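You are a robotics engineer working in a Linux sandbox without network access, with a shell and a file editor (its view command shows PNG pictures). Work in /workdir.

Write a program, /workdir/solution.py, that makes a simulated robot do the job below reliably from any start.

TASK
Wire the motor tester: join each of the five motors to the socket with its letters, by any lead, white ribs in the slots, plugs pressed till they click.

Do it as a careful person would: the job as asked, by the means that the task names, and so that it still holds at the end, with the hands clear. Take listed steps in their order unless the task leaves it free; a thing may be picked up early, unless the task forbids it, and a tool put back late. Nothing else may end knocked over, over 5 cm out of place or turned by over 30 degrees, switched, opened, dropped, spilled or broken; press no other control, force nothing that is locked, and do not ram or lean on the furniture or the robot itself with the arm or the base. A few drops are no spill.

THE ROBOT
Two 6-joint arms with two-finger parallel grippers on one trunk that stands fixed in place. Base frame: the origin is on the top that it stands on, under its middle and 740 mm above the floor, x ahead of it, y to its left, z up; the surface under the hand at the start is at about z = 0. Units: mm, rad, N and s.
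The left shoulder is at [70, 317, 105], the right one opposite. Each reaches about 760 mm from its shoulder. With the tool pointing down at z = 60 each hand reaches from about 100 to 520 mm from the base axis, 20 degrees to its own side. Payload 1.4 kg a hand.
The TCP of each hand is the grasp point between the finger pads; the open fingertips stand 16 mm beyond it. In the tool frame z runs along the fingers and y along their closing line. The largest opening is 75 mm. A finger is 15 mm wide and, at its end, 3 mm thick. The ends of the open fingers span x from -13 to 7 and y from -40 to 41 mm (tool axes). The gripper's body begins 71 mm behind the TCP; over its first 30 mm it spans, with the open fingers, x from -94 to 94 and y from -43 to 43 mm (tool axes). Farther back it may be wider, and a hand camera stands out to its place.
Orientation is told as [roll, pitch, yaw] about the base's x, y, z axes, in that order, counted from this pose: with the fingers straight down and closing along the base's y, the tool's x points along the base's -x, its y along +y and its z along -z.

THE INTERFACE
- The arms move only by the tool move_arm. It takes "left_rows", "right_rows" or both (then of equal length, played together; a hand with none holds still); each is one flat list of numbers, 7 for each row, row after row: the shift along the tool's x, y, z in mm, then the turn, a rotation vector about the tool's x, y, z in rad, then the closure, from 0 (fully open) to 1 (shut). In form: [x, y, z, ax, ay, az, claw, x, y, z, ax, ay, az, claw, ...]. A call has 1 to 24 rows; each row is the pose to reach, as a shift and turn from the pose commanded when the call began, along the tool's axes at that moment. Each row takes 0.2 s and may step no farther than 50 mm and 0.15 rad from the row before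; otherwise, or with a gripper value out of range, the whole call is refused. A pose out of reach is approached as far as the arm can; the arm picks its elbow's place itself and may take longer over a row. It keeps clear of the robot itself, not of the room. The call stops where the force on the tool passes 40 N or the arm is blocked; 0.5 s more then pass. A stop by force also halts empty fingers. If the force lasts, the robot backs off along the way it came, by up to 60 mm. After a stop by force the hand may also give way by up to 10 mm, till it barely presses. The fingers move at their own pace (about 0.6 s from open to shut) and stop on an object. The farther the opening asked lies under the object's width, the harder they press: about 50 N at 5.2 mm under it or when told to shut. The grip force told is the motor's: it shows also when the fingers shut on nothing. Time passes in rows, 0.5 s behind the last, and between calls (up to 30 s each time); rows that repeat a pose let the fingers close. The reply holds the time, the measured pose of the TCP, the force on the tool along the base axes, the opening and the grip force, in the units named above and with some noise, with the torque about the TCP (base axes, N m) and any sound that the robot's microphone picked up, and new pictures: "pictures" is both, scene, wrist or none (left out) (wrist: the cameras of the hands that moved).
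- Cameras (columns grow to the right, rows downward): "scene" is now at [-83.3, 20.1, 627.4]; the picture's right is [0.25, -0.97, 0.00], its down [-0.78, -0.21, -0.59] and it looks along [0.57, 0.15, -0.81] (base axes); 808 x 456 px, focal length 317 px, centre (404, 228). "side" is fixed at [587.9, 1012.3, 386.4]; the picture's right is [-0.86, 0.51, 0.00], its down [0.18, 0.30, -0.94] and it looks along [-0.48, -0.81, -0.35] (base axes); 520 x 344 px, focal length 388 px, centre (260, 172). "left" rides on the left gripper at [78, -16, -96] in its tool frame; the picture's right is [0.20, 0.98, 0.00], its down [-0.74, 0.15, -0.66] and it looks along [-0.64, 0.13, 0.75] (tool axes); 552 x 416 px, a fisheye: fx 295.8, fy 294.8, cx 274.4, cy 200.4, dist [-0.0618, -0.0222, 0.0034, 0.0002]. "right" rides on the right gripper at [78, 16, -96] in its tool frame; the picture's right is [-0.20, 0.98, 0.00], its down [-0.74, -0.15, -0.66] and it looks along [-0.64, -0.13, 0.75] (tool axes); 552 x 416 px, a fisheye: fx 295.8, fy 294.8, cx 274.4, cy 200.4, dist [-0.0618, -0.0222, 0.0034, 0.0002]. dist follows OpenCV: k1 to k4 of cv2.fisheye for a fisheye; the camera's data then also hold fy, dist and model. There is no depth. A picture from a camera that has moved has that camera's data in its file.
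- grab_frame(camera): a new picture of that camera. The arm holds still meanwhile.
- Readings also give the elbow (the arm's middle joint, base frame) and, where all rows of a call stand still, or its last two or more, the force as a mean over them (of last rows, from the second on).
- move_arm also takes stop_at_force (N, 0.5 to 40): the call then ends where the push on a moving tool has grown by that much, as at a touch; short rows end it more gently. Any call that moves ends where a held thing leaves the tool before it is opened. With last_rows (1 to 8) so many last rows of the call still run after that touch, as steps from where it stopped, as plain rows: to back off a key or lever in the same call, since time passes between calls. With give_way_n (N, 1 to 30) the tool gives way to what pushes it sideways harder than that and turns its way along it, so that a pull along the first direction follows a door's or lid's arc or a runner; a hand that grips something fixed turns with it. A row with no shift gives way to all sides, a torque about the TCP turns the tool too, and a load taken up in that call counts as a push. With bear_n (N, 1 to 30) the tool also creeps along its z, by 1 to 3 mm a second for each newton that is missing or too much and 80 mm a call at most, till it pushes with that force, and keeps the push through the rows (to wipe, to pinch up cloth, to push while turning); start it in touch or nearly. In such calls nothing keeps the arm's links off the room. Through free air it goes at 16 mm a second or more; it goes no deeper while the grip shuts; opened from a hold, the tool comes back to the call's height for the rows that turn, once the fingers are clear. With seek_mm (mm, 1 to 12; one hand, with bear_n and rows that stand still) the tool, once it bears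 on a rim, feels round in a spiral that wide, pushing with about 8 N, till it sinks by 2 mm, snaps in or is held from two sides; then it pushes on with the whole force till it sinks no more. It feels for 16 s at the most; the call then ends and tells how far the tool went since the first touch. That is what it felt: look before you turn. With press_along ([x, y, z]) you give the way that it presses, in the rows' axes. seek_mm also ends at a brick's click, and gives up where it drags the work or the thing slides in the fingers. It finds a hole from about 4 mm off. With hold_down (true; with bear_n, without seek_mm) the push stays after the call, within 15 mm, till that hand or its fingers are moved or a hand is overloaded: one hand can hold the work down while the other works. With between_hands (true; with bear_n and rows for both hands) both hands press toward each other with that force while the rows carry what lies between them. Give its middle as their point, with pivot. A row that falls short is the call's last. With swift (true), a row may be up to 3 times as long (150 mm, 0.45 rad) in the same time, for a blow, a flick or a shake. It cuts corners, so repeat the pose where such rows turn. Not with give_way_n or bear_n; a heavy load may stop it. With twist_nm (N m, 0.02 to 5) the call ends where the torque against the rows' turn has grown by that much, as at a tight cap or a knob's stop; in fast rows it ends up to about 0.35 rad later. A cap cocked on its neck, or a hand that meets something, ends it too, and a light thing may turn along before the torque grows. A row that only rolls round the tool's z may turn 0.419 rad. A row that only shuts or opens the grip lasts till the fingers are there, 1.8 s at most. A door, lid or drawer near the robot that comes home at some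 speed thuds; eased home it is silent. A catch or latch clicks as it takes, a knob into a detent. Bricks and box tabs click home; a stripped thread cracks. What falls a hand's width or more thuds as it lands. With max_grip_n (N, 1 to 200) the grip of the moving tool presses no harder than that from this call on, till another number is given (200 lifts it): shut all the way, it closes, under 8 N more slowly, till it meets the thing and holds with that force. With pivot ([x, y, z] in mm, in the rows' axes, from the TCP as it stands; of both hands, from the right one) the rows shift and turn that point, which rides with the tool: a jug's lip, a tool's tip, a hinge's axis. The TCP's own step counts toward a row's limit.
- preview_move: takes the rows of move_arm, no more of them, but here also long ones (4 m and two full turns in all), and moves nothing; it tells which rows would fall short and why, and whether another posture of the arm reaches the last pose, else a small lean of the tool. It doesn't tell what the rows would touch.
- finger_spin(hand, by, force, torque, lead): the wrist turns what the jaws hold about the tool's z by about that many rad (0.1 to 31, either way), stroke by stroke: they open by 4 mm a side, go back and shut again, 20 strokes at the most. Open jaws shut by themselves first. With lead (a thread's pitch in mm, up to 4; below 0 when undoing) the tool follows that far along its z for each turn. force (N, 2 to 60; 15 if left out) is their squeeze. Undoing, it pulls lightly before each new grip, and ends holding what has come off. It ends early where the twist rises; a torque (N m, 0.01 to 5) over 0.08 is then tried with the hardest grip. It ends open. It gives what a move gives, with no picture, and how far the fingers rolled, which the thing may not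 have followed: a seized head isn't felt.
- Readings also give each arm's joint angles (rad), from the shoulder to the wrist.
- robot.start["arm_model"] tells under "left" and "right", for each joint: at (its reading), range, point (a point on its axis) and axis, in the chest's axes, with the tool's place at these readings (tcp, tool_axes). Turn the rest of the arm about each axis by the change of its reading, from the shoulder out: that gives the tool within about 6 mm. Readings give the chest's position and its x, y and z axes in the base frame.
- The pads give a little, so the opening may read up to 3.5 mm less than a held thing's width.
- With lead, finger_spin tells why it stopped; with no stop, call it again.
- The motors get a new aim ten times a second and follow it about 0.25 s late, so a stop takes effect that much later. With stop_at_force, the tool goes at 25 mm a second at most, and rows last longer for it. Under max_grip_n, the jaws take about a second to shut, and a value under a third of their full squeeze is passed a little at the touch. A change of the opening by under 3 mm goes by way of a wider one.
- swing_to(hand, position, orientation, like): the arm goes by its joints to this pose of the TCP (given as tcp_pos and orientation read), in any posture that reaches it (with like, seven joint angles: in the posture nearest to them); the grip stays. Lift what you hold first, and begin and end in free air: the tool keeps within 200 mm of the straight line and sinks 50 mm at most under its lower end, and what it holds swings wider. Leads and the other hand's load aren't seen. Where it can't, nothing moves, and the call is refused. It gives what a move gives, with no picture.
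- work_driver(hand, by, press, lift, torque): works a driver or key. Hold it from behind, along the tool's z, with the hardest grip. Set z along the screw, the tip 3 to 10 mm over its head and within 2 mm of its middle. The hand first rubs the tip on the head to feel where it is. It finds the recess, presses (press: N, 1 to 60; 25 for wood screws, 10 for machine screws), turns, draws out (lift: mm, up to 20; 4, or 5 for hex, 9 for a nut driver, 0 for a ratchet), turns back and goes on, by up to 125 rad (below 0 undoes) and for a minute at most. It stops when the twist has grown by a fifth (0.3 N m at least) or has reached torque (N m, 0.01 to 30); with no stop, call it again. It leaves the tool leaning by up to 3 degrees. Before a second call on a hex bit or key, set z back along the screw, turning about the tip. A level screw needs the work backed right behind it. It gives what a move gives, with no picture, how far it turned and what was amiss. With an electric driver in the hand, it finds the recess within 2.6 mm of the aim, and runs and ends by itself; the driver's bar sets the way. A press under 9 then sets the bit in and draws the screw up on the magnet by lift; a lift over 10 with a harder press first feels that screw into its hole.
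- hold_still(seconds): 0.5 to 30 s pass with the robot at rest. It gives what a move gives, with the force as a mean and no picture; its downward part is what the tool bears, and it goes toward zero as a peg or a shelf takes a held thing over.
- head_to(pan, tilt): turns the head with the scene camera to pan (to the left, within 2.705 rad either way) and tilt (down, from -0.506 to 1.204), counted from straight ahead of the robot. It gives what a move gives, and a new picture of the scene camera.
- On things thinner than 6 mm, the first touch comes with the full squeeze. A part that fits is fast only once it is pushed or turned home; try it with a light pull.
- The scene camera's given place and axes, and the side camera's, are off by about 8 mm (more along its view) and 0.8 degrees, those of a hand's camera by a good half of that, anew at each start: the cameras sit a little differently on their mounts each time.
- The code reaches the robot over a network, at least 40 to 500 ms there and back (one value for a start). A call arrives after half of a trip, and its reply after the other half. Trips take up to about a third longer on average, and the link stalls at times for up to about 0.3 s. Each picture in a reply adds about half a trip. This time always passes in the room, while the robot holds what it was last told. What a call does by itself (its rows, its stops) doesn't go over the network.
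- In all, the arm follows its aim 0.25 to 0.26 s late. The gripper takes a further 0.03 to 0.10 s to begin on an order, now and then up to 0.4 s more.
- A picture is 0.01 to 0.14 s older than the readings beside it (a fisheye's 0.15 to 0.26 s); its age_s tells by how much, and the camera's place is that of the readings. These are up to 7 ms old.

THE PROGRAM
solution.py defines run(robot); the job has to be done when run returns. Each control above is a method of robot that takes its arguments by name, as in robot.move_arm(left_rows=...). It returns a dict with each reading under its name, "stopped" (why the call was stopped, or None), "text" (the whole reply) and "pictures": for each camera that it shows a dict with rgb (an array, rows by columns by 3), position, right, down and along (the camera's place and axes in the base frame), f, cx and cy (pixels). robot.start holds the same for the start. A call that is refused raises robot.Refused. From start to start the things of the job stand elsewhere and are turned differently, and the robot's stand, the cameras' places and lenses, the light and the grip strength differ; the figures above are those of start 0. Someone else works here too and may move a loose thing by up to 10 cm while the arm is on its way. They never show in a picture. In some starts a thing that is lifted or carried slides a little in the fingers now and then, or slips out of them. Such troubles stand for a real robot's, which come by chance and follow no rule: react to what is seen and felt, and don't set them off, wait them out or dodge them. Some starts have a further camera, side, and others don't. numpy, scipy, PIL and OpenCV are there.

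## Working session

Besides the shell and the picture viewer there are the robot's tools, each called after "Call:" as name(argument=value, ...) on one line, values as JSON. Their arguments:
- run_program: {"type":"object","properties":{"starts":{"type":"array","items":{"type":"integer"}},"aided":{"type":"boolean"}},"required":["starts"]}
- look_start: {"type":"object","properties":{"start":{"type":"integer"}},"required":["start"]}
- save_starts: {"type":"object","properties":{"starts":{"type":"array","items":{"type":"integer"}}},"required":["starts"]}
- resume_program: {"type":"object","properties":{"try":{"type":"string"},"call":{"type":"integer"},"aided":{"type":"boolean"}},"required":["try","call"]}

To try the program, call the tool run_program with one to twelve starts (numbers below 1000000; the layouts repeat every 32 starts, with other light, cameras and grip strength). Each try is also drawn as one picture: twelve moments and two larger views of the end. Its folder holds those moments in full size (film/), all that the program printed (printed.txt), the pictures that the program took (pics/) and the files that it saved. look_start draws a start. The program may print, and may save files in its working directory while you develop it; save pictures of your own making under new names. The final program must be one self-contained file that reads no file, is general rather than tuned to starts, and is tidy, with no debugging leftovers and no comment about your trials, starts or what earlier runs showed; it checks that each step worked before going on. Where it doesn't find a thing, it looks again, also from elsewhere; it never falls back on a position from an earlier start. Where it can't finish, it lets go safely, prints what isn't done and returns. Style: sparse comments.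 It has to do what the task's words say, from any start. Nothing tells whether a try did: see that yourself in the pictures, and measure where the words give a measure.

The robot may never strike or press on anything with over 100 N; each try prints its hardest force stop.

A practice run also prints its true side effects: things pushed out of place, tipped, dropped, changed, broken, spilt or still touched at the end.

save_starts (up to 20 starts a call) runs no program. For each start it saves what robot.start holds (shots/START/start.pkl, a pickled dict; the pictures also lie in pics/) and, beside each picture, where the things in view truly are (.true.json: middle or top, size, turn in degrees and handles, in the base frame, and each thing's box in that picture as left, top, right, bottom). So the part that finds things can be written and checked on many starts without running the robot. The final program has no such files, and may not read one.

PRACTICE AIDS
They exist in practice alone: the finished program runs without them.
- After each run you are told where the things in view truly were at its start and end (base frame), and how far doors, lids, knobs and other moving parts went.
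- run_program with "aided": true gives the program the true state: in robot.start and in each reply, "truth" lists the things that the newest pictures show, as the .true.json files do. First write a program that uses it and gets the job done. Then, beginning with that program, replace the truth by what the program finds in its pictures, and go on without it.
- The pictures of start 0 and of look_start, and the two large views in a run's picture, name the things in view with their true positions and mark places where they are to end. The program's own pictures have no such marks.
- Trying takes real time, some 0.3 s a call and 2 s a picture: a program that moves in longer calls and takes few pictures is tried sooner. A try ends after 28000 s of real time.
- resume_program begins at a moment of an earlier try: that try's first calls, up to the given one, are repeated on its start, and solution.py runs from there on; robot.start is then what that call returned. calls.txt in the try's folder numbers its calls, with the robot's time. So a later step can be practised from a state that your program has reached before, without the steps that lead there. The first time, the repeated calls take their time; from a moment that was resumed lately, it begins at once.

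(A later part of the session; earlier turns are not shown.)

View /workdir/v/a.png

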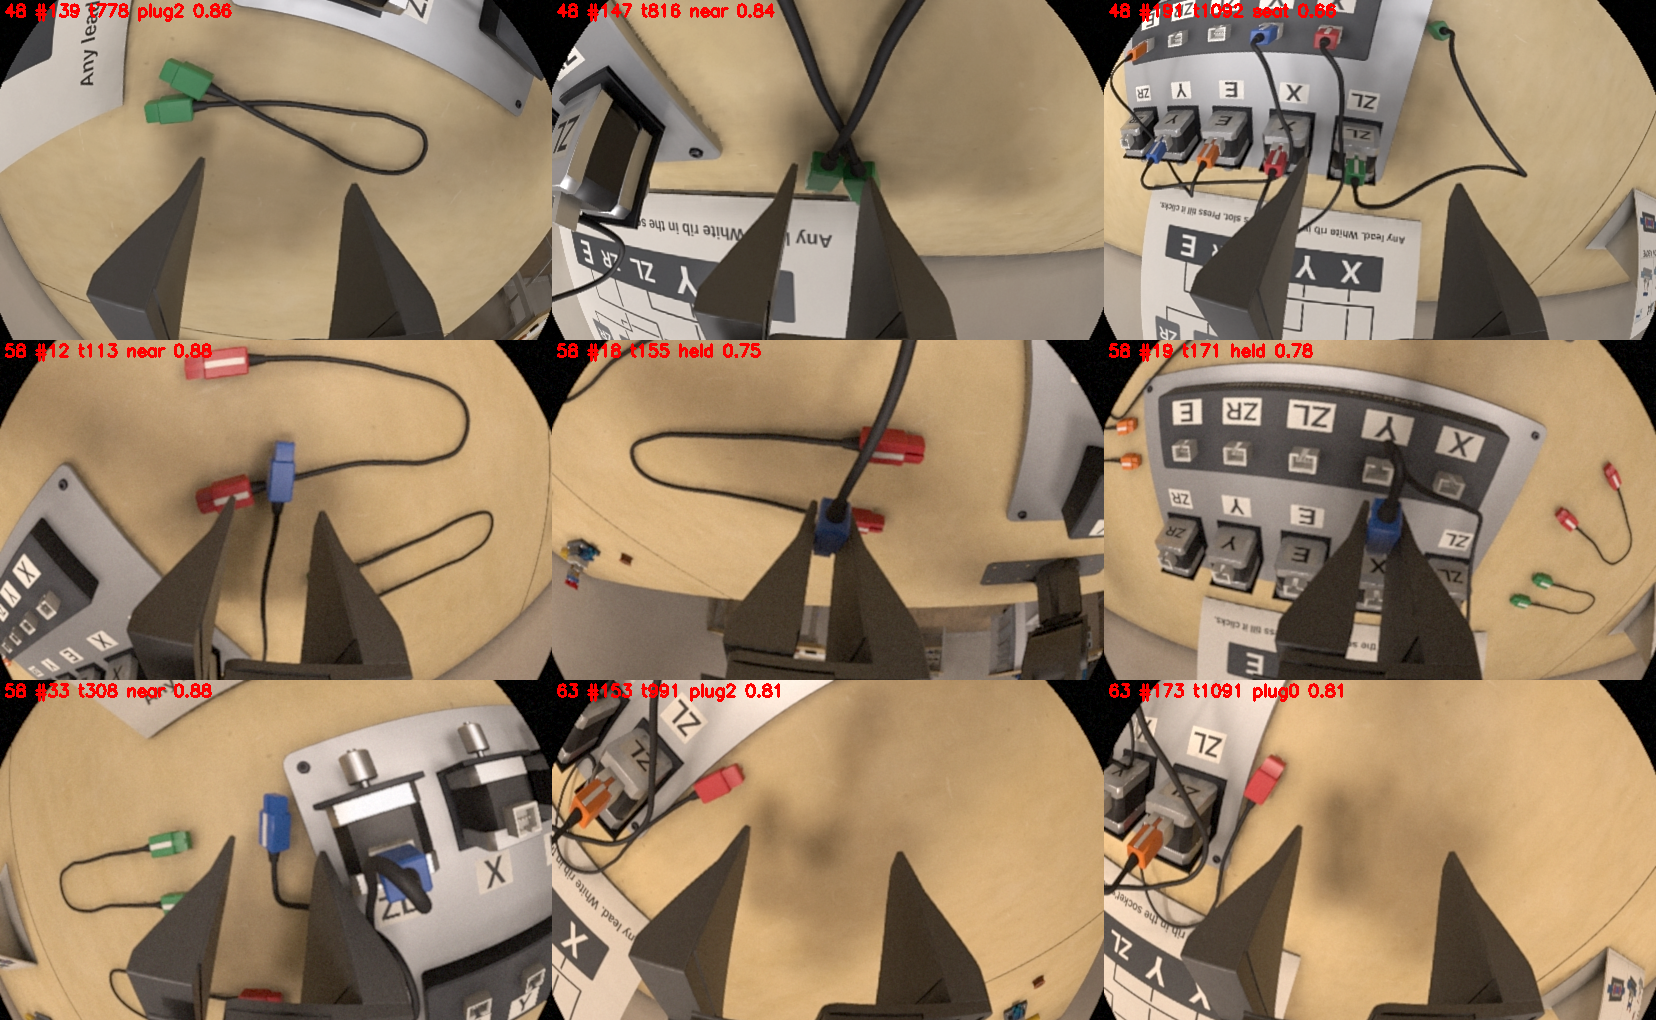

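```bash
cd /workdir && wc -l src/*.py && cat src/s6_job.py
```

```text
    46 src/arm0.py
    33 src/base0.py
   181 src/board.py
    38 src/dbg.py
    40 src/exp0.py
    52 src/geo.py
     2 src/k0.py
   117 src/s0_geo.py
    91 src/s1_vis.py
   147 src/s2_board.py
   295 src/s3_plug.py
   299 src/s4_arm.py
   239 src/s5_plan.py
   694 src/s6_job.py
   104 src/vis.py
    22 src/x0.py
    53 src/x1.py
    26 src/x2.py
    11 src/x3.py
    41 src/x4.py
  2531 total
# ---------------------------------------------------------------- the job
LIGHT_GRIP, FIRM_GRIP = 5, 40
CLEAR_HEIGHT = 195.0
ATTEMPTS = 14
SURVEY = [((-45, 80, 150), 180), ((-45, -100, 150), 160), ((-70, -260, 140), 130), ((-70, 260, 140), 215), ((-20, 0, 130), 180)]
SEARCH = [((-10, 270, 150), 270), ((-10, -270, 150), 90), ((-110, 300, 150), 200), ((-110, -300, 150), 140), ((-45, 0, 190), 180),
          ((90, 110, 190), 200), ((90, -110, 190), 160), ((-150, 200, 150), 270), ((-150, -200, 150), 90)]
THROWS = [(-85, 258, 0), (-85, 255, 70), (-70, 285, 25), (-120, 225, 35), (-30, 280, 0), (-100, 270, 50)]
SWEEPS = [(0, 1, 0), None, (0, -1, 0), None, (0.9, 0, 0), (-0.9, 0, 0)]
LANDING = np.array([-25.0, 245, 8])
END_SOCKETS = {1: ('motor', 0), -1: ('motor', 4)}


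class Failed(Exception):
    """A step did not work; the plug has to be looked for again."""


class Awkward(Failed):
    """The loose plug can't be taken as it lies."""


class Wiring:
    def __init__(self, robot):
        self.robot, self.marks = robot, landmarks({})
        self.seated, self.sightings, self.bench = {}, {colour: [] for colour in HUES}, None
        self.laid, self.pressed, self.throws = [], [], dict.fromkeys(HUES, 0)
        self.hold, self.carried, self.setbacks = None, None, 0
        self.find_tester()
        self.plan = Planner(self.arm, self.seated)
        self.calibrate()

    # ---- seeing
    def find_tester(self):
        """Place the tester roughly by the head's camera; where the arm hides it, the arm goes aside first."""
        score, board = search_board(self.robot.start['pictures']['scene'], self.marks)
        arm = self.arm = Arm(self.robot, board)
        pan, tilt = self.robot.start['head pan, tilt']
        if score < 1.4:
            arm.travel(arm.eased(inv(board) @ pose(leaning([-1, -1], 0), (170, 560, 200))), 200)
        for turn in (0, 0.25, 0.5, -0.2):
            if score < (1.0 if turn else 1.4):
                picture = self.robot.head_to(pan=pan + turn, tilt=tilt)['pictures']['scene']
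                score, board = max((score, board), search_board(picture, self.marks), key=lambda b: b[0])
                dbg('board', score, board[:3, 3])
        if score < 0.35:
            raise Failed('the tester is not in sight')
        arm.calibration = Calibration(arm.chain, board, arm.calibration.mount)

    def visit(self, place, angle, **options):
        G = self.arm.eased(pose(leaning(heading(rad(angle)), 0), place))
        self.arm.travel(G, CLEAR_HEIGHT if self.seated else 145, look=True, **options)

    def calibrate(self):
        """Look over the tester and the leads; fit the camera's mount and the arm's errors, and read the letters."""
        arm, c, shots, fixes = self.arm, self.arm.calibration, [], []
        for place, angle in SURVEY:
            self.visit(place, angle, width=30)
            shots.append((arm.q, arm.picture))
        colours = [b for b in (bench_colour(p['rgb']) for _, p in shots) if b is not None]
        self.bench = np.median(colours, 0)
        X, share = fit_fingers(arm.picture, np.max([p['rgb'] for _, p in shots], 0), inv(c.mount), arm.width, self.bench)
        if share > 0.5:
            c.first_mount = c.mount = inv(X)
        dbg('fingers', share, c.mount[:3, 3], self.bench)
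        for k in [0, 1, 4, 2, 3] + list(range(5, 5 + len(SEARCH))):
            if k >= len(shots):
                self.visit(*SEARCH[(k - 1) % len(SEARCH)])
                shots.append((arm.q, arm.picture))
            q, picture = shots[k]
            reach, doubt = (30, (15, 0.07)) if len(fixes) < 2 else (12, (6, 0.03))
            fix = track_board(picture, inv(c.tool(q) @ c.mount), self.marks, reach, doubt)
            dbg('  cal', k, fix and fix[2], fix and untwist(inv(c.tool(q) @ c.mount) @ inv(fix[0])) * [1, 1, 1, 57, 57, 57])
            if fix and fix[2] >= 6:
                c.add(q, *fix[:2])
                fixes.append((picture, fix[0]))
            self.names = read_names(fixes) if k >= 3 and k != 4 and len(fixes) >= 3 else None
            if self.names:
                break
        else:
            raise Failed("the tester's letters can't be read")
        self.marks = landmarks(self.names)
        for q, picture in shots:
            self.note(View(picture, c.tool(q) @ c.mount, self.bench, finger_hulls(picture, inv(c.mount), arm.width)))

    def sockets_of(self, colour):
        return [s for s, c in self.seated.items() if c == colour]

    def anchor(self, colour):
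        return next((SOCKETS[s] for s in self.sockets_of(colour)), None)

    def note(self, view):
        """Remember where loose plugs show in this view, and forget the places that it shows empty."""
        eye = view.C[:3, 3]
        for colour, places in self.sightings.items():
            taken = view.pixels(np.array([seated_pose(s)[:3, 3] + 5 * UP for s in self.sockets_of(colour)]).reshape(-1, 3))
            if len(taken) == 2:
                places.clear()
                continue
            found = [p for p in view.patches(colour) if abs(p[0]) < 300 and abs(p[1]) < 440 and p[1] > self.arm.foot[1] - 490
                     and not (norm(taken - view.pixels(p), axis=1) < 14 * view.cam['f'] / norm(p - eye)).any()]
            kept = [o for o in places if all(norm(o - p) > 24 for p in found) and not (view.shows(o) and norm(o - eye) < 330)]
            places[:] = found + kept

    def view(self, held=False, touching=False):
        """The last picture, placed by the tester where that shows; with the tool's pose by the same reckoning."""
        arm, c = self.arm, self.arm.calibration
        C = arm.tool @ c.mount
        fix = track_board(arm.picture, inv(C), self.marks, 4, (1.5, 0.008)) or track_board(arm.picture, inv(C), self.marks, 9, (4, 0.02))
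        dbg('   fix', fix and fix[2], fix and untwist(inv(C) @ inv(fix[0])) * [1, 1, 1, 57, 57, 57], 'call', ncall())
        if fix and fix[2] >= 4 and not touching:
            c.add(arm.q, *fix[:2])
        self.seen_tool = inv(fix[0]) @ inv(c.mount) if fix else arm.tool
        if not touching:
            self.correction = arm.tool @ inv(self.seen_tool)
        view = View(arm.picture, arm.tool @ c.mount, self.bench, finger_hulls(arm.picture, inv(c.mount), arm.width))
        if not held:
            self.note(view)
        return view

    def see_hold(self, colour, guesses):
        """How the plug sits in the fingers in the last picture."""
        arm = self.arm
        if not 10 < arm.width < 17.5:
            raise Failed(f'the fingers stand {arm.width} mm apart')
        mount = arm.calibration.mount
        view = View(arm.picture, mount, self.bench, finger_hulls(arm.picture, inv(mount), arm.width, (-1,)))
        hold, match = fit_hold(view, colour, guesses)
        if match < 0.6:
            wider = fit_hold(view, colour, guesses[0].nearby((0, -7, 7), (0, -0.4, 0.4, 0.8)))
            hold, match = wider if wider[1] > match + 0.12 else (hold if match > 0.45 else guesses[0], match)
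        dbg('  held', hold.middle, round(deg(hold.swing)), hold.roll, round(match, 2), 'w', arm.width, arm.reply['left_finger_force'], truth(self, colour), true_hold(self, colour))
        snap(view, hold.pose, f'held {match:.2f}', self, colour)
        if match < 0.2:
            raise Failed('no plug shows between the fingers')
        self.hold, self.carried = hold, colour
        return hold

    def examine(self, colour, p):
        """(pose, views) of the loose plugs of this colour about p, from close by and from more sides till the rib shows."""
        arm, views, guesses = self.arm, [], []
        outward = np.sign(p[1]) if p[0] > -60 else np.sign(arm.foot[1] - p[1])
        towards = first = unit([-1, 0.3 * outward, 0]) if p[0] > -60 else unit(arm.foot - p * [1, 1, 0])
        if self.sockets_of(colour) and abs(p[1]) > 140:
            outward = -np.sign(p[1])
            towards = first = unit([-0.3, -outward, 0])
        for look in range(3):
            G = self.plan.lookout(p, towards)
            if G is None:
                break
            near = norm((G - arm.tool)[:2, 3]) < 60 and G[:3, 0] @ arm.tool[:3, 0] > 0.85 or not self.seated
            arm.travel(G, max(G[2, 3] + 30, 120) if near else CLEAR_HEIGHT, width=70, look=True)
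            self.sightings[colour] = [o for o in self.sightings[colour] if norm(o - p) > 30]
            before = list(self.sightings[colour])
            view = self.view()
            spots = [o for o in self.sightings[colour] if not any(o is b for b in before) and norm(o - p) < (45 if views else 130)]
            spots = sorted(spots, key=lambda o: norm(o - p))[:1 if views else 2]
            if not spots and not views:
                dbg('  nothing at', p, truth(self, colour))
                break
            views = [view] + views if spots else views
            found = [identify_plug(views, colour, guess_plug(view, colour, o) + guesses) for o in spots]
            for f in found:  # dbg
                P, m = f[0]  # dbg
                dbg('  plug', P[:3, 3], 'nose', P[:3, 2], 'rib', P[:3, 0], round(m, 2), [round(v.rib_evidence(colour, P), 2) for v in views], truth(self, colour)); snap(view, P, f'plug{look} {m:.2f}', self, colour)
            sure = [(f[0][0], views) for f in found if plain_to_see(views, colour, f)]
            if sure:
                return sure
            if found:
                P, match = found[0][0]
                p, guesses = P[:3, 3], distinct_axes(found[0])
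            if match < 0.3:
                break
            if look == 2 and match > 0.5:
                return [(P, views)]
            if match < 0.6:
                views, guesses = views[1:], []
            towards = rot([0, 0, -outward * rad((70, -70, 0)[look])]) @ first
            if views and abs(P[2, 0]) < 0.8 and all(unit(v.C[:3, 3] - p) @ P[:3, 0] < 0.3 for v in views):
                towards = unit(P[:3, 0] * [1, 1, 0])
        self.sightings[colour] = [o for o in self.sightings[colour] if norm(o - p) > 30]
        return []

    def find(self, colour, anchor):
        """Loose plugs of this colour: first where they were last seen, then anywhere."""
        centre = anchor if anchor is not None else np.mean(self.sightings[colour] or [np.zeros(3)], 0)
        for place in [None] + sorted(SEARCH, key=lambda s: norm((s[0] - centre)[:2])):
            if place:
                self.visit(*place, width=70)
                self.view()
            for _ in range(3):
                likely = [p for p in self.sightings[colour] if anchor is None or norm(p - anchor) < 380]
                found = likely and self.examine(colour, likely[0])
                if found:
                    return found
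        raise Failed(f'no loose {colour} plug is in sight')

    def rise(self, view, socket):
        """How far (mm) the plug in this socket stands above its seat, and how well it matches."""
        P, colour = seated_pose(socket), self.seated[socket]
        fits = [fit_plug([view], colour, lambda x: shifted(P, x + start * UP), np.zeros(3), lambda x: x * [2, 2, 0.05]) + (start,)
                for start in (0, 5)]
        x, match, start = max(fits, key=lambda f: f[1])
        dbg('  rise', socket, x + start * UP, round(match, 2), truth(self, colour)); snap(view, shifted(P, x + start * UP), f'seat {match:.2f}', self, colour)
        return x[2] + start, match

    # ---- handling
    def follow_plug(self, colour, P, afloat):
        """The pose, in the last picture, of the plug that was at P."""
        view = self.view()
        spots = [o for o in view.patches(colour) if norm(o - P[:3, 3]) < 30]

        def best(starts):
            return max((refit_plug([view], colour, S, (0.05, 0.05, 0.05, 10, 10, 14), 2.0, afloat=afloat) for S in starts),
                       key=lambda f: f[1] - 0.005 * norm((f[0] - P)[:3, 3]))
        Q, match = best([P] + [slid(view, pose(P[:3, :3], o), P[2, 3]) for o in spots])
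        if match < 0.8 and spots:
            turned = [pose(P[:3, :3] @ rot(sign * 0.35 * e), spots[0]) for e in np.eye(3) for sign in (1, -1)]
            Q, match = max((Q, match + 0.03), best(slid(view, S, P[2, 3] - 2) for S in turned), key=lambda f: f[1])
        dbg('  near', Q[:3, 3], Q[:3, 2], Q[:3, 0], round(match, 2), 'gap', round(height_over_support(Q), 1), truth(self, colour))
        snap(view, Q, f'near {match:.2f}', self, colour)
        if match < (0.3 if norm((Q - P)[:3, 3]) < 3 else 0.45):
            raise Failed('the plug is not where it was')
        return Q

    def pick(self, colour, P, views, grasp):
        """Take the plug lightly, looking again on the way down, for the hand may push its lead. Whether its rib was seen."""
        arm, gap = self.arm, height_over_support(P)
        afloat = gap if gap > 4 and len(views) > 1 else 0.0
        heights, planned, dearest = [36, 12], P, grasp.cost + 2
        for look in range(6):
            _, G, hold, skew = grasp
            same = self.plan.grasp_pose(P, hold.swing, hold.roll, skew)
            if same and norm(untwist(inv(planned) @ P) * np.repeat([1, 30], 3)) < 5:
                G, hold, _ = same
            else:
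                planned, grasp = P, self.plan.grasp(P, hold.roll, SWINGS[SWINGS * hold.swing >= 0], arm.tool)
                if grasp is None or grasp.cost > dearest or grasp.tool[:3, 0] @ arm.tool[:3, 0] < 0.7:
                    raise Failed('the plug has moved to where it cannot be taken this way')
                _, G, hold, skew = grasp
            if not heights:
                break
            above = shifted(G, heights.pop(0) * way_out(G))
            if look == 0:
                arm.travel(above, max(above[2, 3] + 35, arm.tool[2, 3]), width=40, look=True)
            else:
                arm.go([above], step=10, width=32, look=True)
            Q = self.follow_plug(colour, P, afloat)
            if not heights and look < 3 and norm(apply(Q, [0, 0, -14]) - apply(P, [0, 0, -14])) > 4:
                heights = [8]
            P = Q
        self.sightings[colour].insert(0, P[:3, 3])
        low = shifted(G, -1.0 * UP)
        arm.go([low], step=5, width=32 if skew else 28, free=False)
        arm.settle(low, 1.8, free=False)
        dbg('  down', (arm.tool - G)[:3, 3], hold.middle, round(deg(hold.swing)), 'axis', G[:3, 2], arm.reply['left_contact_force'], truth(self, colour))
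        dbg('  skew', round(deg(skew)))
        if norm((arm.tool - G)[:3, 3]) > 6:
            raise Failed('something is in the way of the hand')
        arm.grip(0, max_grip_n=LIGHT_GRIP)
        if arm.width > 17.5:
            dbg('  stalled', arm.width)
< truncated lines 284-426 >
...ld = self.hold
        swing = np.clip(hold.swing + rad(4) * (hold.roll % 2), min(swings), max(swings))
        R = SOCKET_AXES @ Hold(hold.middle, swing, hold.roll).pose[:3, :3].T
        return self.correction @ pose(R, p - R @ hold.nose)

    def feel_rim(self, colour, rim, swings):
        """Rest the nose on the socket's wall. That tells its distance from the camera, which pictures tell poorly."""
        arm = self.arm
        wall = rim + ([5.8, 0, 0] if self.hold.roll % 2 else [0, 8, 0])
        low = self.nose_at(wall - 6 * UP, swings)
        arm.go([shifted(low, 14 * UP), low], step=[10, 4], free=False, look=True)
        if (arm.tool - low)[2, 3] < 2:
            arm.sink(4, look=True)
        self.measure(colour, touching=True)
        eye = arm.calibration.mount[:3, 3]
        start, nose = apply(self.seen_tool, [eye, self.hold.nose])
        excess = (rim[2] - 0.6 - nose[2]) / unit(nose - start)[2]
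        self.hold = self.hold.at_range(eye, norm(self.hold.nose - eye) + np.clip(excess, -8, 8))
        dbg('  felt', round(excess, 1), 'lag', (arm.tool - low)[:3, 3], 'nose', apply(self.seen_tool, self.hold.nose) - wall, 'mid', apply(self.seen_tool, self.hold.middle) - rim, truth(self, colour))

    def centre(self, colour, rim, swings, sweep):
        """Bring the nose just over the socket; gives its height. A sweep across the rim pushes off a lead that lies there."""
        arm, lag = self.arm, None
        if sweep is not None:
            start, end = (self.nose_at(rim + np.multiply(d, sweep) + 1.5 * UP, swings) for d in (-23, 14))
            arm.go([shifted(arm.tool, 10 * UP), shifted(start, 10 * UP), start], step=[10, 12, 5])
            arm.settle(start, 1.0)
            arm.go([end], step=6, free=False)
        for _ in range(4):
            if sweep is None:
                lag = arm.creep(self.nose_at(rim + 3 * UP, swings), lag)
            else:
                arm.go([self.nose_at(rim + 2 * UP, swings)], step=5, look=True)
            self.measure(colour)
            miss = apply(self.seen_tool, self.hold.nose) - rim
            dbg('  miss', miss, sweep)
            if norm(miss[:2]) < 1.2 and miss[2] > (0.5 if sweep is None else -3):
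                break
        return miss[2]

    def approach(self, colour, hover):
        if self.sockets_of(colour):
            self.arm.travel(hover, CLEAR_HEIGHT, look=True)
        else:
            self.trail(colour, hover)

    def press_in(self, colour, socket, swings, presses):
        """Centre the held plug over the socket, let it in gently, and press; whether it clicked.

        Where it stays on the rim, a lead may lie there: it is swept off, or the plug comes down anew from high up.
        """
        arm, sweeps, sweep = self.arm, list(SWEEPS), None
        rim = SOCKETS[socket] + [0, (0, 1.6, 0, -1.6)[self.hold.roll], 0]  # from its narrow side the rounded nose looks short
        arm.grip(0, max_grip_n=FIRM_GRIP)
        self.correction = np.eye(4)
        self.approach(colour, self.nose_at(rim + 16 * UP, swings))
        while presses:
            self.measure(colour)
            if not fits(self.hold.swing, swings, 12):
                break
            self.feel_rim(colour, rim, swings)
            arm.sink(self.centre(colour, rim, swings, sweep) + 7, rest=1)
            depth = rim[2] - apply(inv(self.correction) @ arm.tool, self.hold.nose)[2]
            dbg('  light', round(depth, 1), arm.reply['left_contact_force'])
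            if depth > 2.0 and self.press([self.nose_at(rim - d * UP, swings) for d in (7, 10)], [8, 15]):
                dbg('  pressed', True, apply(inv(self.correction) @ arm.tool, self.hold.nose) - rim, arm.reply['left_contact_force'], truth(self, colour))
                self.seated[socket] = colour
                self.release(socket)
                return True
            dbg('  pressed', False, apply(inv(self.correction) @ arm.tool, self.hold.nose) - rim, arm.reply['left_contact_force'], truth(self, colour))
            hover = self.nose_at(rim + 16 * UP, swings)
            arm.go([arm.tool, self.nose_at(rim + 4 * UP, swings), hover], step=8, look=True)
            if depth > 2.0 or not sweeps:
                presses, sweep = presses - 1, None
            else:
                sweep = sweeps.pop(0)
                if sweep is None:
                    self.approach(colour, hover)
        return False

    def release(self, socket):
        self.arm.go([self.arm.tool], forces=[-3 * UP], step=8)
        self.arm.pops += self.rise(self.let_go(), socket)[1] < 0.25

    def take_hold(self, socket, swing):
        """Grip the plug that stands in this socket; the fingers come in from behind, under the arch of its lead."""
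        arm, hold = self.arm, Hold.by_tail(swing, 0)
        G = seated_pose(socket) @ inv(hold.pose)
        arm.travel(arm.eased(shifted(G, [12, 0, 26])), CLEAR_HEIGHT, width=34, look=True)
        if self.rise(self.view(), socket)[1] < 0.25:
            del self.seated[socket]
            raise Failed('the plug is no longer in its socket')
        G = self.correction @ G
        arm.go([shifted(G, 18 * UP), G], step=8, width=28)
        arm.settle(G, 1.5)
        hold = Hold(apply(inv(arm.tool) @ self.correction, seated_pose(socket)[:3, 3]), swing, 0)
        arm.grip(0, max_grip_n=FIRM_GRIP)
        if not 13.5 < arm.width < 17.5:
            raise Failed(f'the fingers closed to {arm.width} mm')
        return hold

    def pull(self, socket, swings=()):
        """Draw the plug out of this socket, held with one of these swings if that can be."""
        arm, colour, here = self.arm, self.seated[socket], self.plan.swings(socket, 0)
        if not here:
            raise Failed('the socket is out of reach')
        hold = self.take_hold(socket, middle_swing([s for s in here if swings and fits(s, swings)] or here))
        G, pops = arm.tool, arm.pops
        del self.seated[socket]
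        self.hold, self.carried = hold, colour
        try:
            arm.go([shifted(G, 3 * UP), shifted(G, 14 * UP), shifted(G, 35 * UP)], step=[6, 6, 12], forces=[12 * UP, 6 * UP, 0 * UP], look=True)
        finally:
            if arm.pops == pops and arm.width < 10:
                self.seated[socket] = colour
            arm.pops = max(pops, arm.pops - 1)
        eye = arm.calibration.mount[:3, 3]
        self.hold = self.see_hold(colour, hold.nearby()).at_range(eye, norm(hold.nose - eye))

    def move(self, socket, target):
        colour, swings = self.seated[socket], self.plan.swings(target, 0)
        if not swings:
            raise Failed('the socket is out of reach')
        self.pull(socket, swings)
        if not self.press_in(colour, target, swings, 4):
            raise Failed('the plug does not click')

    def press_home(self, socket):
        """Press a seated plug down again; whether it had come loose."""
        self.take_hold(socket, middle_swing(self.plan.swings(socket, 0) or [0]))
        clicks = self.arm.clicks
        self.arm.go([shifted(self.arm.tool, -3 * UP)], step=3, forces=[-16 * UP], rest=2)
        self.release(socket)
        return self.arm.clicks > clicks

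    def twisted(self, colour, P, side):
        """Whether, with this plug in the end socket on that side, the lead's other plug would hang over the tester."""
        others = [o - P[:3, 3] for o in self.sightings[colour] if 25 < norm(o - P[:3, 3]) < 150]
        return bool(others) and min(others, key=norm) @ P[:3, 1] * side < 0

    def plug_in(self, colour, socket):
        """Seat a loose plug of this colour in the socket."""
        anchor = self.anchor(colour)
        found, side = self.find(colour, anchor), np.sign(SOCKETS[socket][1]) * (anchor is None)
        if all(self.twisted(colour, P, side) for P, _ in found):
            P = found[0][0]
            found += self.examine(colour, min((o for o in self.sightings[colour] if norm(o - P[:3, 3]) > 25), key=lambda o: norm(o - P[:3, 3])))
        relaying = 2.4 if anchor is not None and self.throws[colour] > 1 and not self.setbacks else 5
        options = [(self.plan.choose(P, socket, anchor, relaying), P, views) for P, views in found]
        options = [(grasp.cost + 1.5 * self.twisted(colour, P, side), grasp, P, views) for grasp, P, views in options if grasp]
        if not options:
            raise Awkward('the plug is out of reach')
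        cost, grasp, P, views = min(options, key=lambda o: o[0])
        dbg('  grasp', round(cost, 2), round(deg(grasp.hold.swing)), grasp.hold.roll, cost < 5)
        if anchor is not None and cost > 2.8 + 0.4 * self.throws[colour]:
            raise Awkward('the plug lies badly')
        self.plan.tried.append(grasp.tool)
        rib_seen = self.pick(colour, P, views, grasp)
        self.plan.tried.pop()
        wall = np.sign((SOCKETS[socket] if anchor is None else anchor)[1]) or 1
        for flip in (0, 2, 2) if self.hold.roll % 2 and not rib_seen else (0, 0):  # an unseen rib may be under the other finger
            self.hold = Hold(self.hold.middle, self.hold.swing, (self.hold.roll + flip) % 4)
            swings = self.plan.swings(socket, self.hold.roll)
            if not (swings and self.stand_up(colour, swings, wall)):
                raise Failed('the plug is held the wrong way')
            if self.press_in(colour, socket, swings, 2):
                return
        raise Failed('the plug does not click')

    def recover(self):
        """Put down what is in the hand, and get clear."""
        try:
            if self.hold and 10 < self.arm.width < 17.5:
                return self.lay_down()
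        except (Failed, Blocked):
            pass
        try:
            self.let_go()
        except Blocked:
            pass

    def review(self):
        """Look at all plugs that are in, and press those that stand high or may be the ones heard to come loose.

        Tells whether all was in order.
        """
        arm, seen = self.arm, {socket: [] for socket in self.seated}
        loose, arm.pops = arm.pops, 0
        for y in (140, 70, 0, -70, -140):
            self.visit((-20, y, 185), 180, width=70)
            view = self.view()
            for socket in seen:
                if abs(SOCKETS[socket][1] - y) < 115:
                    seen[socket].append(self.rise(view, socket))
        rises = {s: np.median([r for r, match in f if match > max(m for _, m in f) - 0.2]) for s, f in seen.items()}
        missing = [s for s, f in seen.items() if max(match for _, match in f) < 0.25]
        dbg('  review', loose, missing, {s[0][0] + str(s[1]): round(float(r), 1) for s, r in rises.items()})
        for socket in missing:
            del self.seated[socket]
        loose, in_order = loose - len(missing), not missing
        for socket in sorted(self.seated, key=rises.get, reverse=True):
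            if loose > 0 or rises[socket] > 2.4 + self.pressed.count(socket):
                self.pressed.append(socket)
                loose, in_order = loose - self.press_home(socket), False
        return in_order

    def join(self, colour, motor, box, side):
        """Take the next step toward joining the motor to the box.

        The first plug waits in the motor at the end of the row, for only there does the second come to lie in the open.
        """
        held = self.sockets_of(colour)
        if any(self.seated.get(s, colour) != colour for s in (motor, box)):
            raise Failed('another lead is in the way')
        other_side = self.throws[colour] % 5 > 2 and self.seated.get(END_SOCKETS[-side], colour) == colour
        end = END_SOCKETS[-side if other_side else side]
        if len(held) == 2:
            self.move(*(s for s in held if s not in (motor, box)), *(s for s in (motor, box) if s not in held))
        elif held and self.setbacks < 2:
            self.plug_in(colour, motor if box in held else box)
            if held == [motor]:
                self.press_home(motor)
        elif self.seated.get(end, colour) != colour:
            self.pull(end)
            self.lay_down()
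            return
        elif held:
            self.setbacks = 0
            self.move(held[0], end)
        else:
            self.plug_in(colour, end)
        self.setbacks = 0

    def assign(self):
        """(colour, motor, box, side) for each motor: the inner ones first, with the leads that lie where room is needed."""
        for place in sorted(SEARCH, key=lambda s: s[0][0]):
            if all(self.sightings.values()):
                break
            self.visit(*place)
            self.view()
        places = {colour: np.array(seen[:2] or [np.zeros(3)]) for colour, seen in self.sightings.items()}
        dbg({c: np.round(s).tolist() for c, s in self.sightings.items()}, 'foot', self.arm.foot)
        pairs = [[s for s in SOCKETS if self.names[s] == name] for name in NAMES]
        jobs = []
        for motor, box in sorted(pairs, key=lambda p: (p[0] in END_SOCKETS.values(), abs(SOCKETS[p[1]][1]), SOCKETS[p[1]][1])):
            side = int(np.sign(SOCKETS[motor if motor in END_SOCKETS.values() else box][1])) or 1
            colour = min(places, key=lambda c: norm(places[c] - LANDING * [1, side, 1], axis=1).min())
            del places[colour]
            jobs.append((colour, motor, box, side))
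        return jobs

    def wire(self):
        """Join all motors; gives the letters of those that are not joined."""
        jobs, reviewed = self.assign(), False
        failures = {job: 0 for job in jobs}
        while True:
            left = [job for job in jobs if set(self.sockets_of(job[0])) != set(job[1:3])]
            job = next((job for job in left if failures[job] < ATTEMPTS), None)
            dbg('==', job, self.sockets_of(job and job[0]), 't', self.arm.reply['clock'], 'call', ncall())
            if not job and reviewed and not self.arm.pops or sum(failures.values()) > 4 * ATTEMPTS:
                return [self.names[job[1]] for job in left]
            try:
                reviewed = False
                if not job or self.arm.pops:
                    reviewed = self.review()
                else:
                    self.join(*job)
            except (Failed, Blocked) as trouble:
                job = job or jobs[-1]
                # print(f'{self.names[job[1]]}, {job[0]} lead: {trouble}')  # restore
                dbg('  !!', trouble)
                failures[job] += 1
                self.setbacks += 1 + isinstance(trouble, Awkward)
                if not isinstance(trouble, Awkward):
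                    self.recover()

    def park(self):
        self.arm.travel(self.arm.eased(pose(leaning([-1, -1], 0), (-40, 290, 240))), 240)


def run(robot):
    try:
        job = Wiring(robot)
    except (Failed, Blocked) as trouble:
        return print('Nothing is wired:', trouble)
    try:  # dbg
        print('open', job.wire())
        job.park()
    except TimeUp: pass  # dbg
    except Exception: import traceback; dbg(traceback.format_exc()); print('CRASH')  # dbg
    finish(job)  # dbg
```

```bash
cd /workdir && sed -n 228,385p src/s6_job.py
```

```text
        afloat = gap if gap > 4 and len(views) > 1 else 0.0
        heights, planned, dearest = [36, 12], P, grasp.cost + 2
        for look in range(6):
            _, G, hold, skew = grasp
            same = self.plan.grasp_pose(P, hold.swing, hold.roll, skew)
            if same and norm(untwist(inv(planned) @ P) * np.repeat([1, 30], 3)) < 5:
                G, hold, _ = same
            else:
                planned, grasp = P, self.plan.grasp(P, hold.roll, SWINGS[SWINGS * hold.swing >= 0], arm.tool)
                if grasp is None or grasp.cost > dearest or grasp.tool[:3, 0] @ arm.tool[:3, 0] < 0.7:
                    raise Failed('the plug has moved to where it cannot be taken this way')
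                _, G, hold, skew = grasp
            if not heights:
                break
            above = shifted(G, heights.pop(0) * way_out(G))
            if look == 0:
                arm.travel(above, max(above[2, 3] + 35, arm.tool[2, 3]), width=40, look=True)
            else:
                arm.go([above], step=10, width=32, look=True)
            Q = self.follow_plug(colour, P, afloat)
            if not heights and look < 3 and norm(apply(Q, [0, 0, -14]) - apply(P, [0, 0, -14])) > 4:
                heights = [8]
            P = Q
        self.sightings[colour].insert(0, P[:3, 3])
        low = shifted(G, -1.0 * UP)
        arm.go([low], step=5, width=32 if skew else 28, free=False)
        arm.settle(low, 1.8, free=False)
        dbg('  down', (arm.tool - G)[:3, 3], hold.middle, round(deg(hold.swing)), 'axis', G[:3, 2], arm.reply['left_contact_force'], truth(self, colour))
        dbg('  skew', round(deg(skew)))
        if norm((arm.tool - G)[:3, 3]) > 6:
            raise Failed('something is in the way of the hand')
        arm.grip(0, max_grip_n=LIGHT_GRIP)
        if arm.width > 17.5:
            dbg('  stalled', arm.width)
            arm.go([shifted(arm.tool, 1.5 * UP)], free=False)
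            arm.grip(0)
        if not 10 < arm.width < 17.5:
            raise Failed(f'the fingers closed to {arm.width} mm')
        G = arm.tool
        middle = apply(inv(pose(rot(-skew * UP) @ G[:3, :3], G[:3, 3])), P[:3, 3])
        arm.go([arm.eased(shifted(G, 35 * UP))], step=12, look=True)
        self.sightings[colour] = [o for o in self.sightings[colour] if norm(o - P[:3, 3]) > 24]
        roll, even = hold.roll, -1.8 < arm.width + 0.5 - hold.width < 1.8 + 10 * abs(skew)
        ribs = {(roll + k) % 4: sum(v.rib_evidence(colour, rolled(P, k * np.pi / 2)) for v in views) for k in ([0] if even else [-1, 1])}
        roll = max(ribs, key=lambda r: ribs[r] + 0.5 * (G @ Hold(middle, hold.swing, r).pose)[:3, 0] @ P[:3, 0])
        self.see_hold(colour, Hold(middle, hold.swing, roll).nearby())
        return ribs[roll] > 0.2

    def stand_up(self, colour, swings, side):
        """Turn the lightly held plug in the fingers; whether it then has one of these swings."""
        goal = middle_swing(swings)
        for attempt in range(3):
            before = self.hold.swing
            if fits(before, swings):
                break
            guesses = self.vault(goal) if before < goal else self.pivot(goal, side, attempt)
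            if guesses is None:
                break
            self.see_hold(colour, guesses)
            if goal < before < self.hold.swing + rad(3):
                break
        return fits(self.hold.swing, swings)

    def pivot(self, goal, side, attempt):
        """Turn a plug that points forward against the end motor on this side; gives the holds to expect."""
        arm, inward, push, colour = self.arm, WALLS[side][1], 5 + 2 * attempt, self.carried
        plan = self.plan.pivot(self.hold, goal - rad(8) * (self.hold.roll % 2), side)
        if plan is None:
            return None
        arc, leans, expected = plan
        dbg('  pivot', 0, arc[0][:3, 3], inward, 'goal', round(deg(goal)), [0, 0], 'expect', expected.middle, round(deg(expected.swing)))
        near = norm((arm.tool - arc[0])[:2, 3]) < 100 and arm.tool[:3, 0] @ inward > 0.7
        arm.travel(shifted(arc[0], 3 * UP - 10 * inward), 0 if near and attempt else CLEAR_HEIGHT)
        arm.go(arc, step=[5, 6, 8, 8], forces=np.outer([0.6, 1, 1, 1], push * inward), rest=1, max_grip_n=LIGHT_GRIP)
        dbg('  first', push, (arm.tool - arc[-1])[:3, 3], truth(self, colour), true_hold(self, colour))
        if (arc[-1] - arm.tool)[:3, 3] @ inward > 3:
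            push *= 1.5
            arm.go(arc[-1:], step=8, forces=[push * inward], rest=1)
            dbg('  push', push, (arm.tool - arc[-1])[:3, 3], truth(self, colour))
        arm.go(leans, step=12, turn=0.1, forces=[0.8 * push * inward] * len(leans), rest=1)
        dbg('  wall', 0, (arm.tool - leans[-1])[:3, 3], deg(rotvec(leans[-1][:3, :3].T @ arm.tool[:3, :3])), truth(self, colour))
        low = shifted(leans[-1], (LEDGE - apply(leans[-1], expected.tip)[2]) * UP)
        arm.go([low], step=5, forces=[0.4 * push * inward - 0.8 * push * UP], rest=1)
        for _ in range(4):
            dbg('  tamp', (arm.tool - low)[:3, 3], true_hold(self, colour))
            if (arm.tool - low)[2, 3] < 2.5:
                break
            arm.sink(min((arm.tool - low)[2, 3], 6), rest=1)
        away = shifted(leans[-1], -8 * inward)
        back = arm.eased(shifted(away, [-20, 0, 10] - (80 if self.seated else 0) * inward))
        arm.go([away, back], step=[10, 30], look=True)  # backward, so that the camera slips out from under any lead
        return expected.nearby((0, -4, 3), (0, 0.2)) + expected.nearby((0,), (-0.15, 0.45)) + expected.tilted((0.3, 0.55))

    def vault(self, goal):
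        """Lever a plug that points backward upright against an empty socket; gives the holds to expect."""
        arm, colour, arc = self.arm, self.carried, self.plan.vault(self.hold, goal, self.anchor(self.carried))
        if arc is None:
            return None
        dbg('  vault', arc[0][:3, 3], round(deg(arc[0][2, 0])), round(deg(arc[-1][2, 0])), 'goal', round(deg(goal)))
        above = shifted(arc[0], [-5, 0, 14])
        arm.travel(above, CLEAR_HEIGHT if norm((arm.tool - above)[:2, 3]) > 50 else 0, look=True)
        self.view(held=True)
        arc = [self.correction @ G for G in arc]
        arm.go([shifted(arc[0], [-5, 0, 0])], step=5)
        dbg('  vset', (arm.tool - arc[0])[:3, 3], truth(self, colour), true_hold(self, colour))
        arm.go(arc, step=5, forces=np.outer([2, 5, 4.5, 3.5, 2.5], [1, 0, 0]) - UP, rest=1, max_grip_n=LIGHT_GRIP)
        for push in (4, 6):
            dbg('  vend', (arm.tool - arc[-1])[:3, 3], truth(self, colour), true_hold(self, colour))
            if (arc[-1] - arm.tool)[0, 3] < 2:
                break
            arm.go(arc[-1:], step=5, forces=[[push, 0, -1]], rest=1)
        arm.go([shifted(arm.tool, [-3, 0, 3]), arm.eased(shifted(arc[-1], 40 * UP))], step=[8, 15], look=True)
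        expected = self.hold.swung(goal)
        expected = Hold(expected.middle + [2, 0, -5.5], goal, expected.roll)
        return expected.nearby((0, -4, 3), (0, -0.2)) + expected.tilted((0.15, -0.3)) + self.hold.nearby((0,), (0, 0.4))

    def lay_down(self):
        """Put the held plug down. A wholly loose lead is first let hang, so that it comes to lie another way."""
        arm, colour = self.arm, self.carried
        avoid = [p for c, places in self.sightings.items() if c != colour for p in places[:2]] + self.laid[-3:]
        G = self.plan.resting_place(self.hold, self.anchor(colour), avoid)
        if G is None:
            raise Failed('no place to lay the plug')
        dbg('  lay', G[:3, 3], G[:3, 0])
        above = shifted(G, 12 * UP)
        if self.sockets_of(colour):
            arm.travel(above, CLEAR_HEIGHT)
        else:
            aside = 70 * heading(rad(20 + 140 * len(self.laid) % 210)) * [1, np.sign(G[1, 3]), 0]
            arm.travel(arm.eased(pose(leaning(G[:3, 0] * [1, 1, 0], 0), G[:3, 3] + aside + 130 * UP)), 300)
            arm.go([above], step=25)
        arm.go([G], step=6, free=False, rest=1)
        dbg('  laid', (arm.tool - G)[:3, 3], truth(self, colour), true_hold(self, colour))
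        self.laid.append(apply(G, self.hold.middle))
        self.sightings[colour].insert(0, self.laid[-1])
        self.let_go()

    def let_go(self):
        arm, self.hold = self.arm, None
        arm.grip(max(arm.width + 2, 28), max_grip_n=FIRM_GRIP)
        G = arm.tool
        arm.go([shifted(G, 25 * way_out(G)), arm.eased(shifted(G, 70 * way_out(G)))], step=[12, 25], look=True)
        return self.view()

    def trail(self, colour, hover):
        """Lift the held plug till its lead hangs free, and on the way to `hover` set the other plug down beside the tester."""
        arm, side = self.arm, [1, np.sign(hover[1, 3]), 1]
        x, y, turn = np.multiply(THROWS[self.throws[colour] % len(THROWS)], side)
        turned = [pose(rot(rad(turn) * share * UP) @ hover[:3, :3], (x, y, 145)) for share in (1, 0.8, 0.6, 0.4, 0)]
        down = next((G for G in turned if arm.reaches(arm.eased(G), 0.02)), turned[-1])
        while self.plan.clearance(apply(down, hand(16))) < 30 and down[0, 3] < -40:
            down = shifted(down, [10, 0, 0])
        self.throws[colour] += 1
        self.sightings[colour] = [LANDING * side]
        dbg('  throw', down[:3, 3], arm.eased(down)[:3, 3])
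        arm.go([arm.eased(shifted(M, (z - M[2, 3]) * UP)) for M, z in ((arm.tool, 200), (down, 310))], step=45, turn=0.14, rest=3)
        late = [pose(down[:3, :3], (down[:3, 3] + hover[:3, 3]) / 2)] if turn else []
        arm.go([arm.eased(M) for M in [down, *late, shifted(hover, 20 * UP)]] + [hover], step=[25] + [20] * len(late) + [20, 10], look=True)
```

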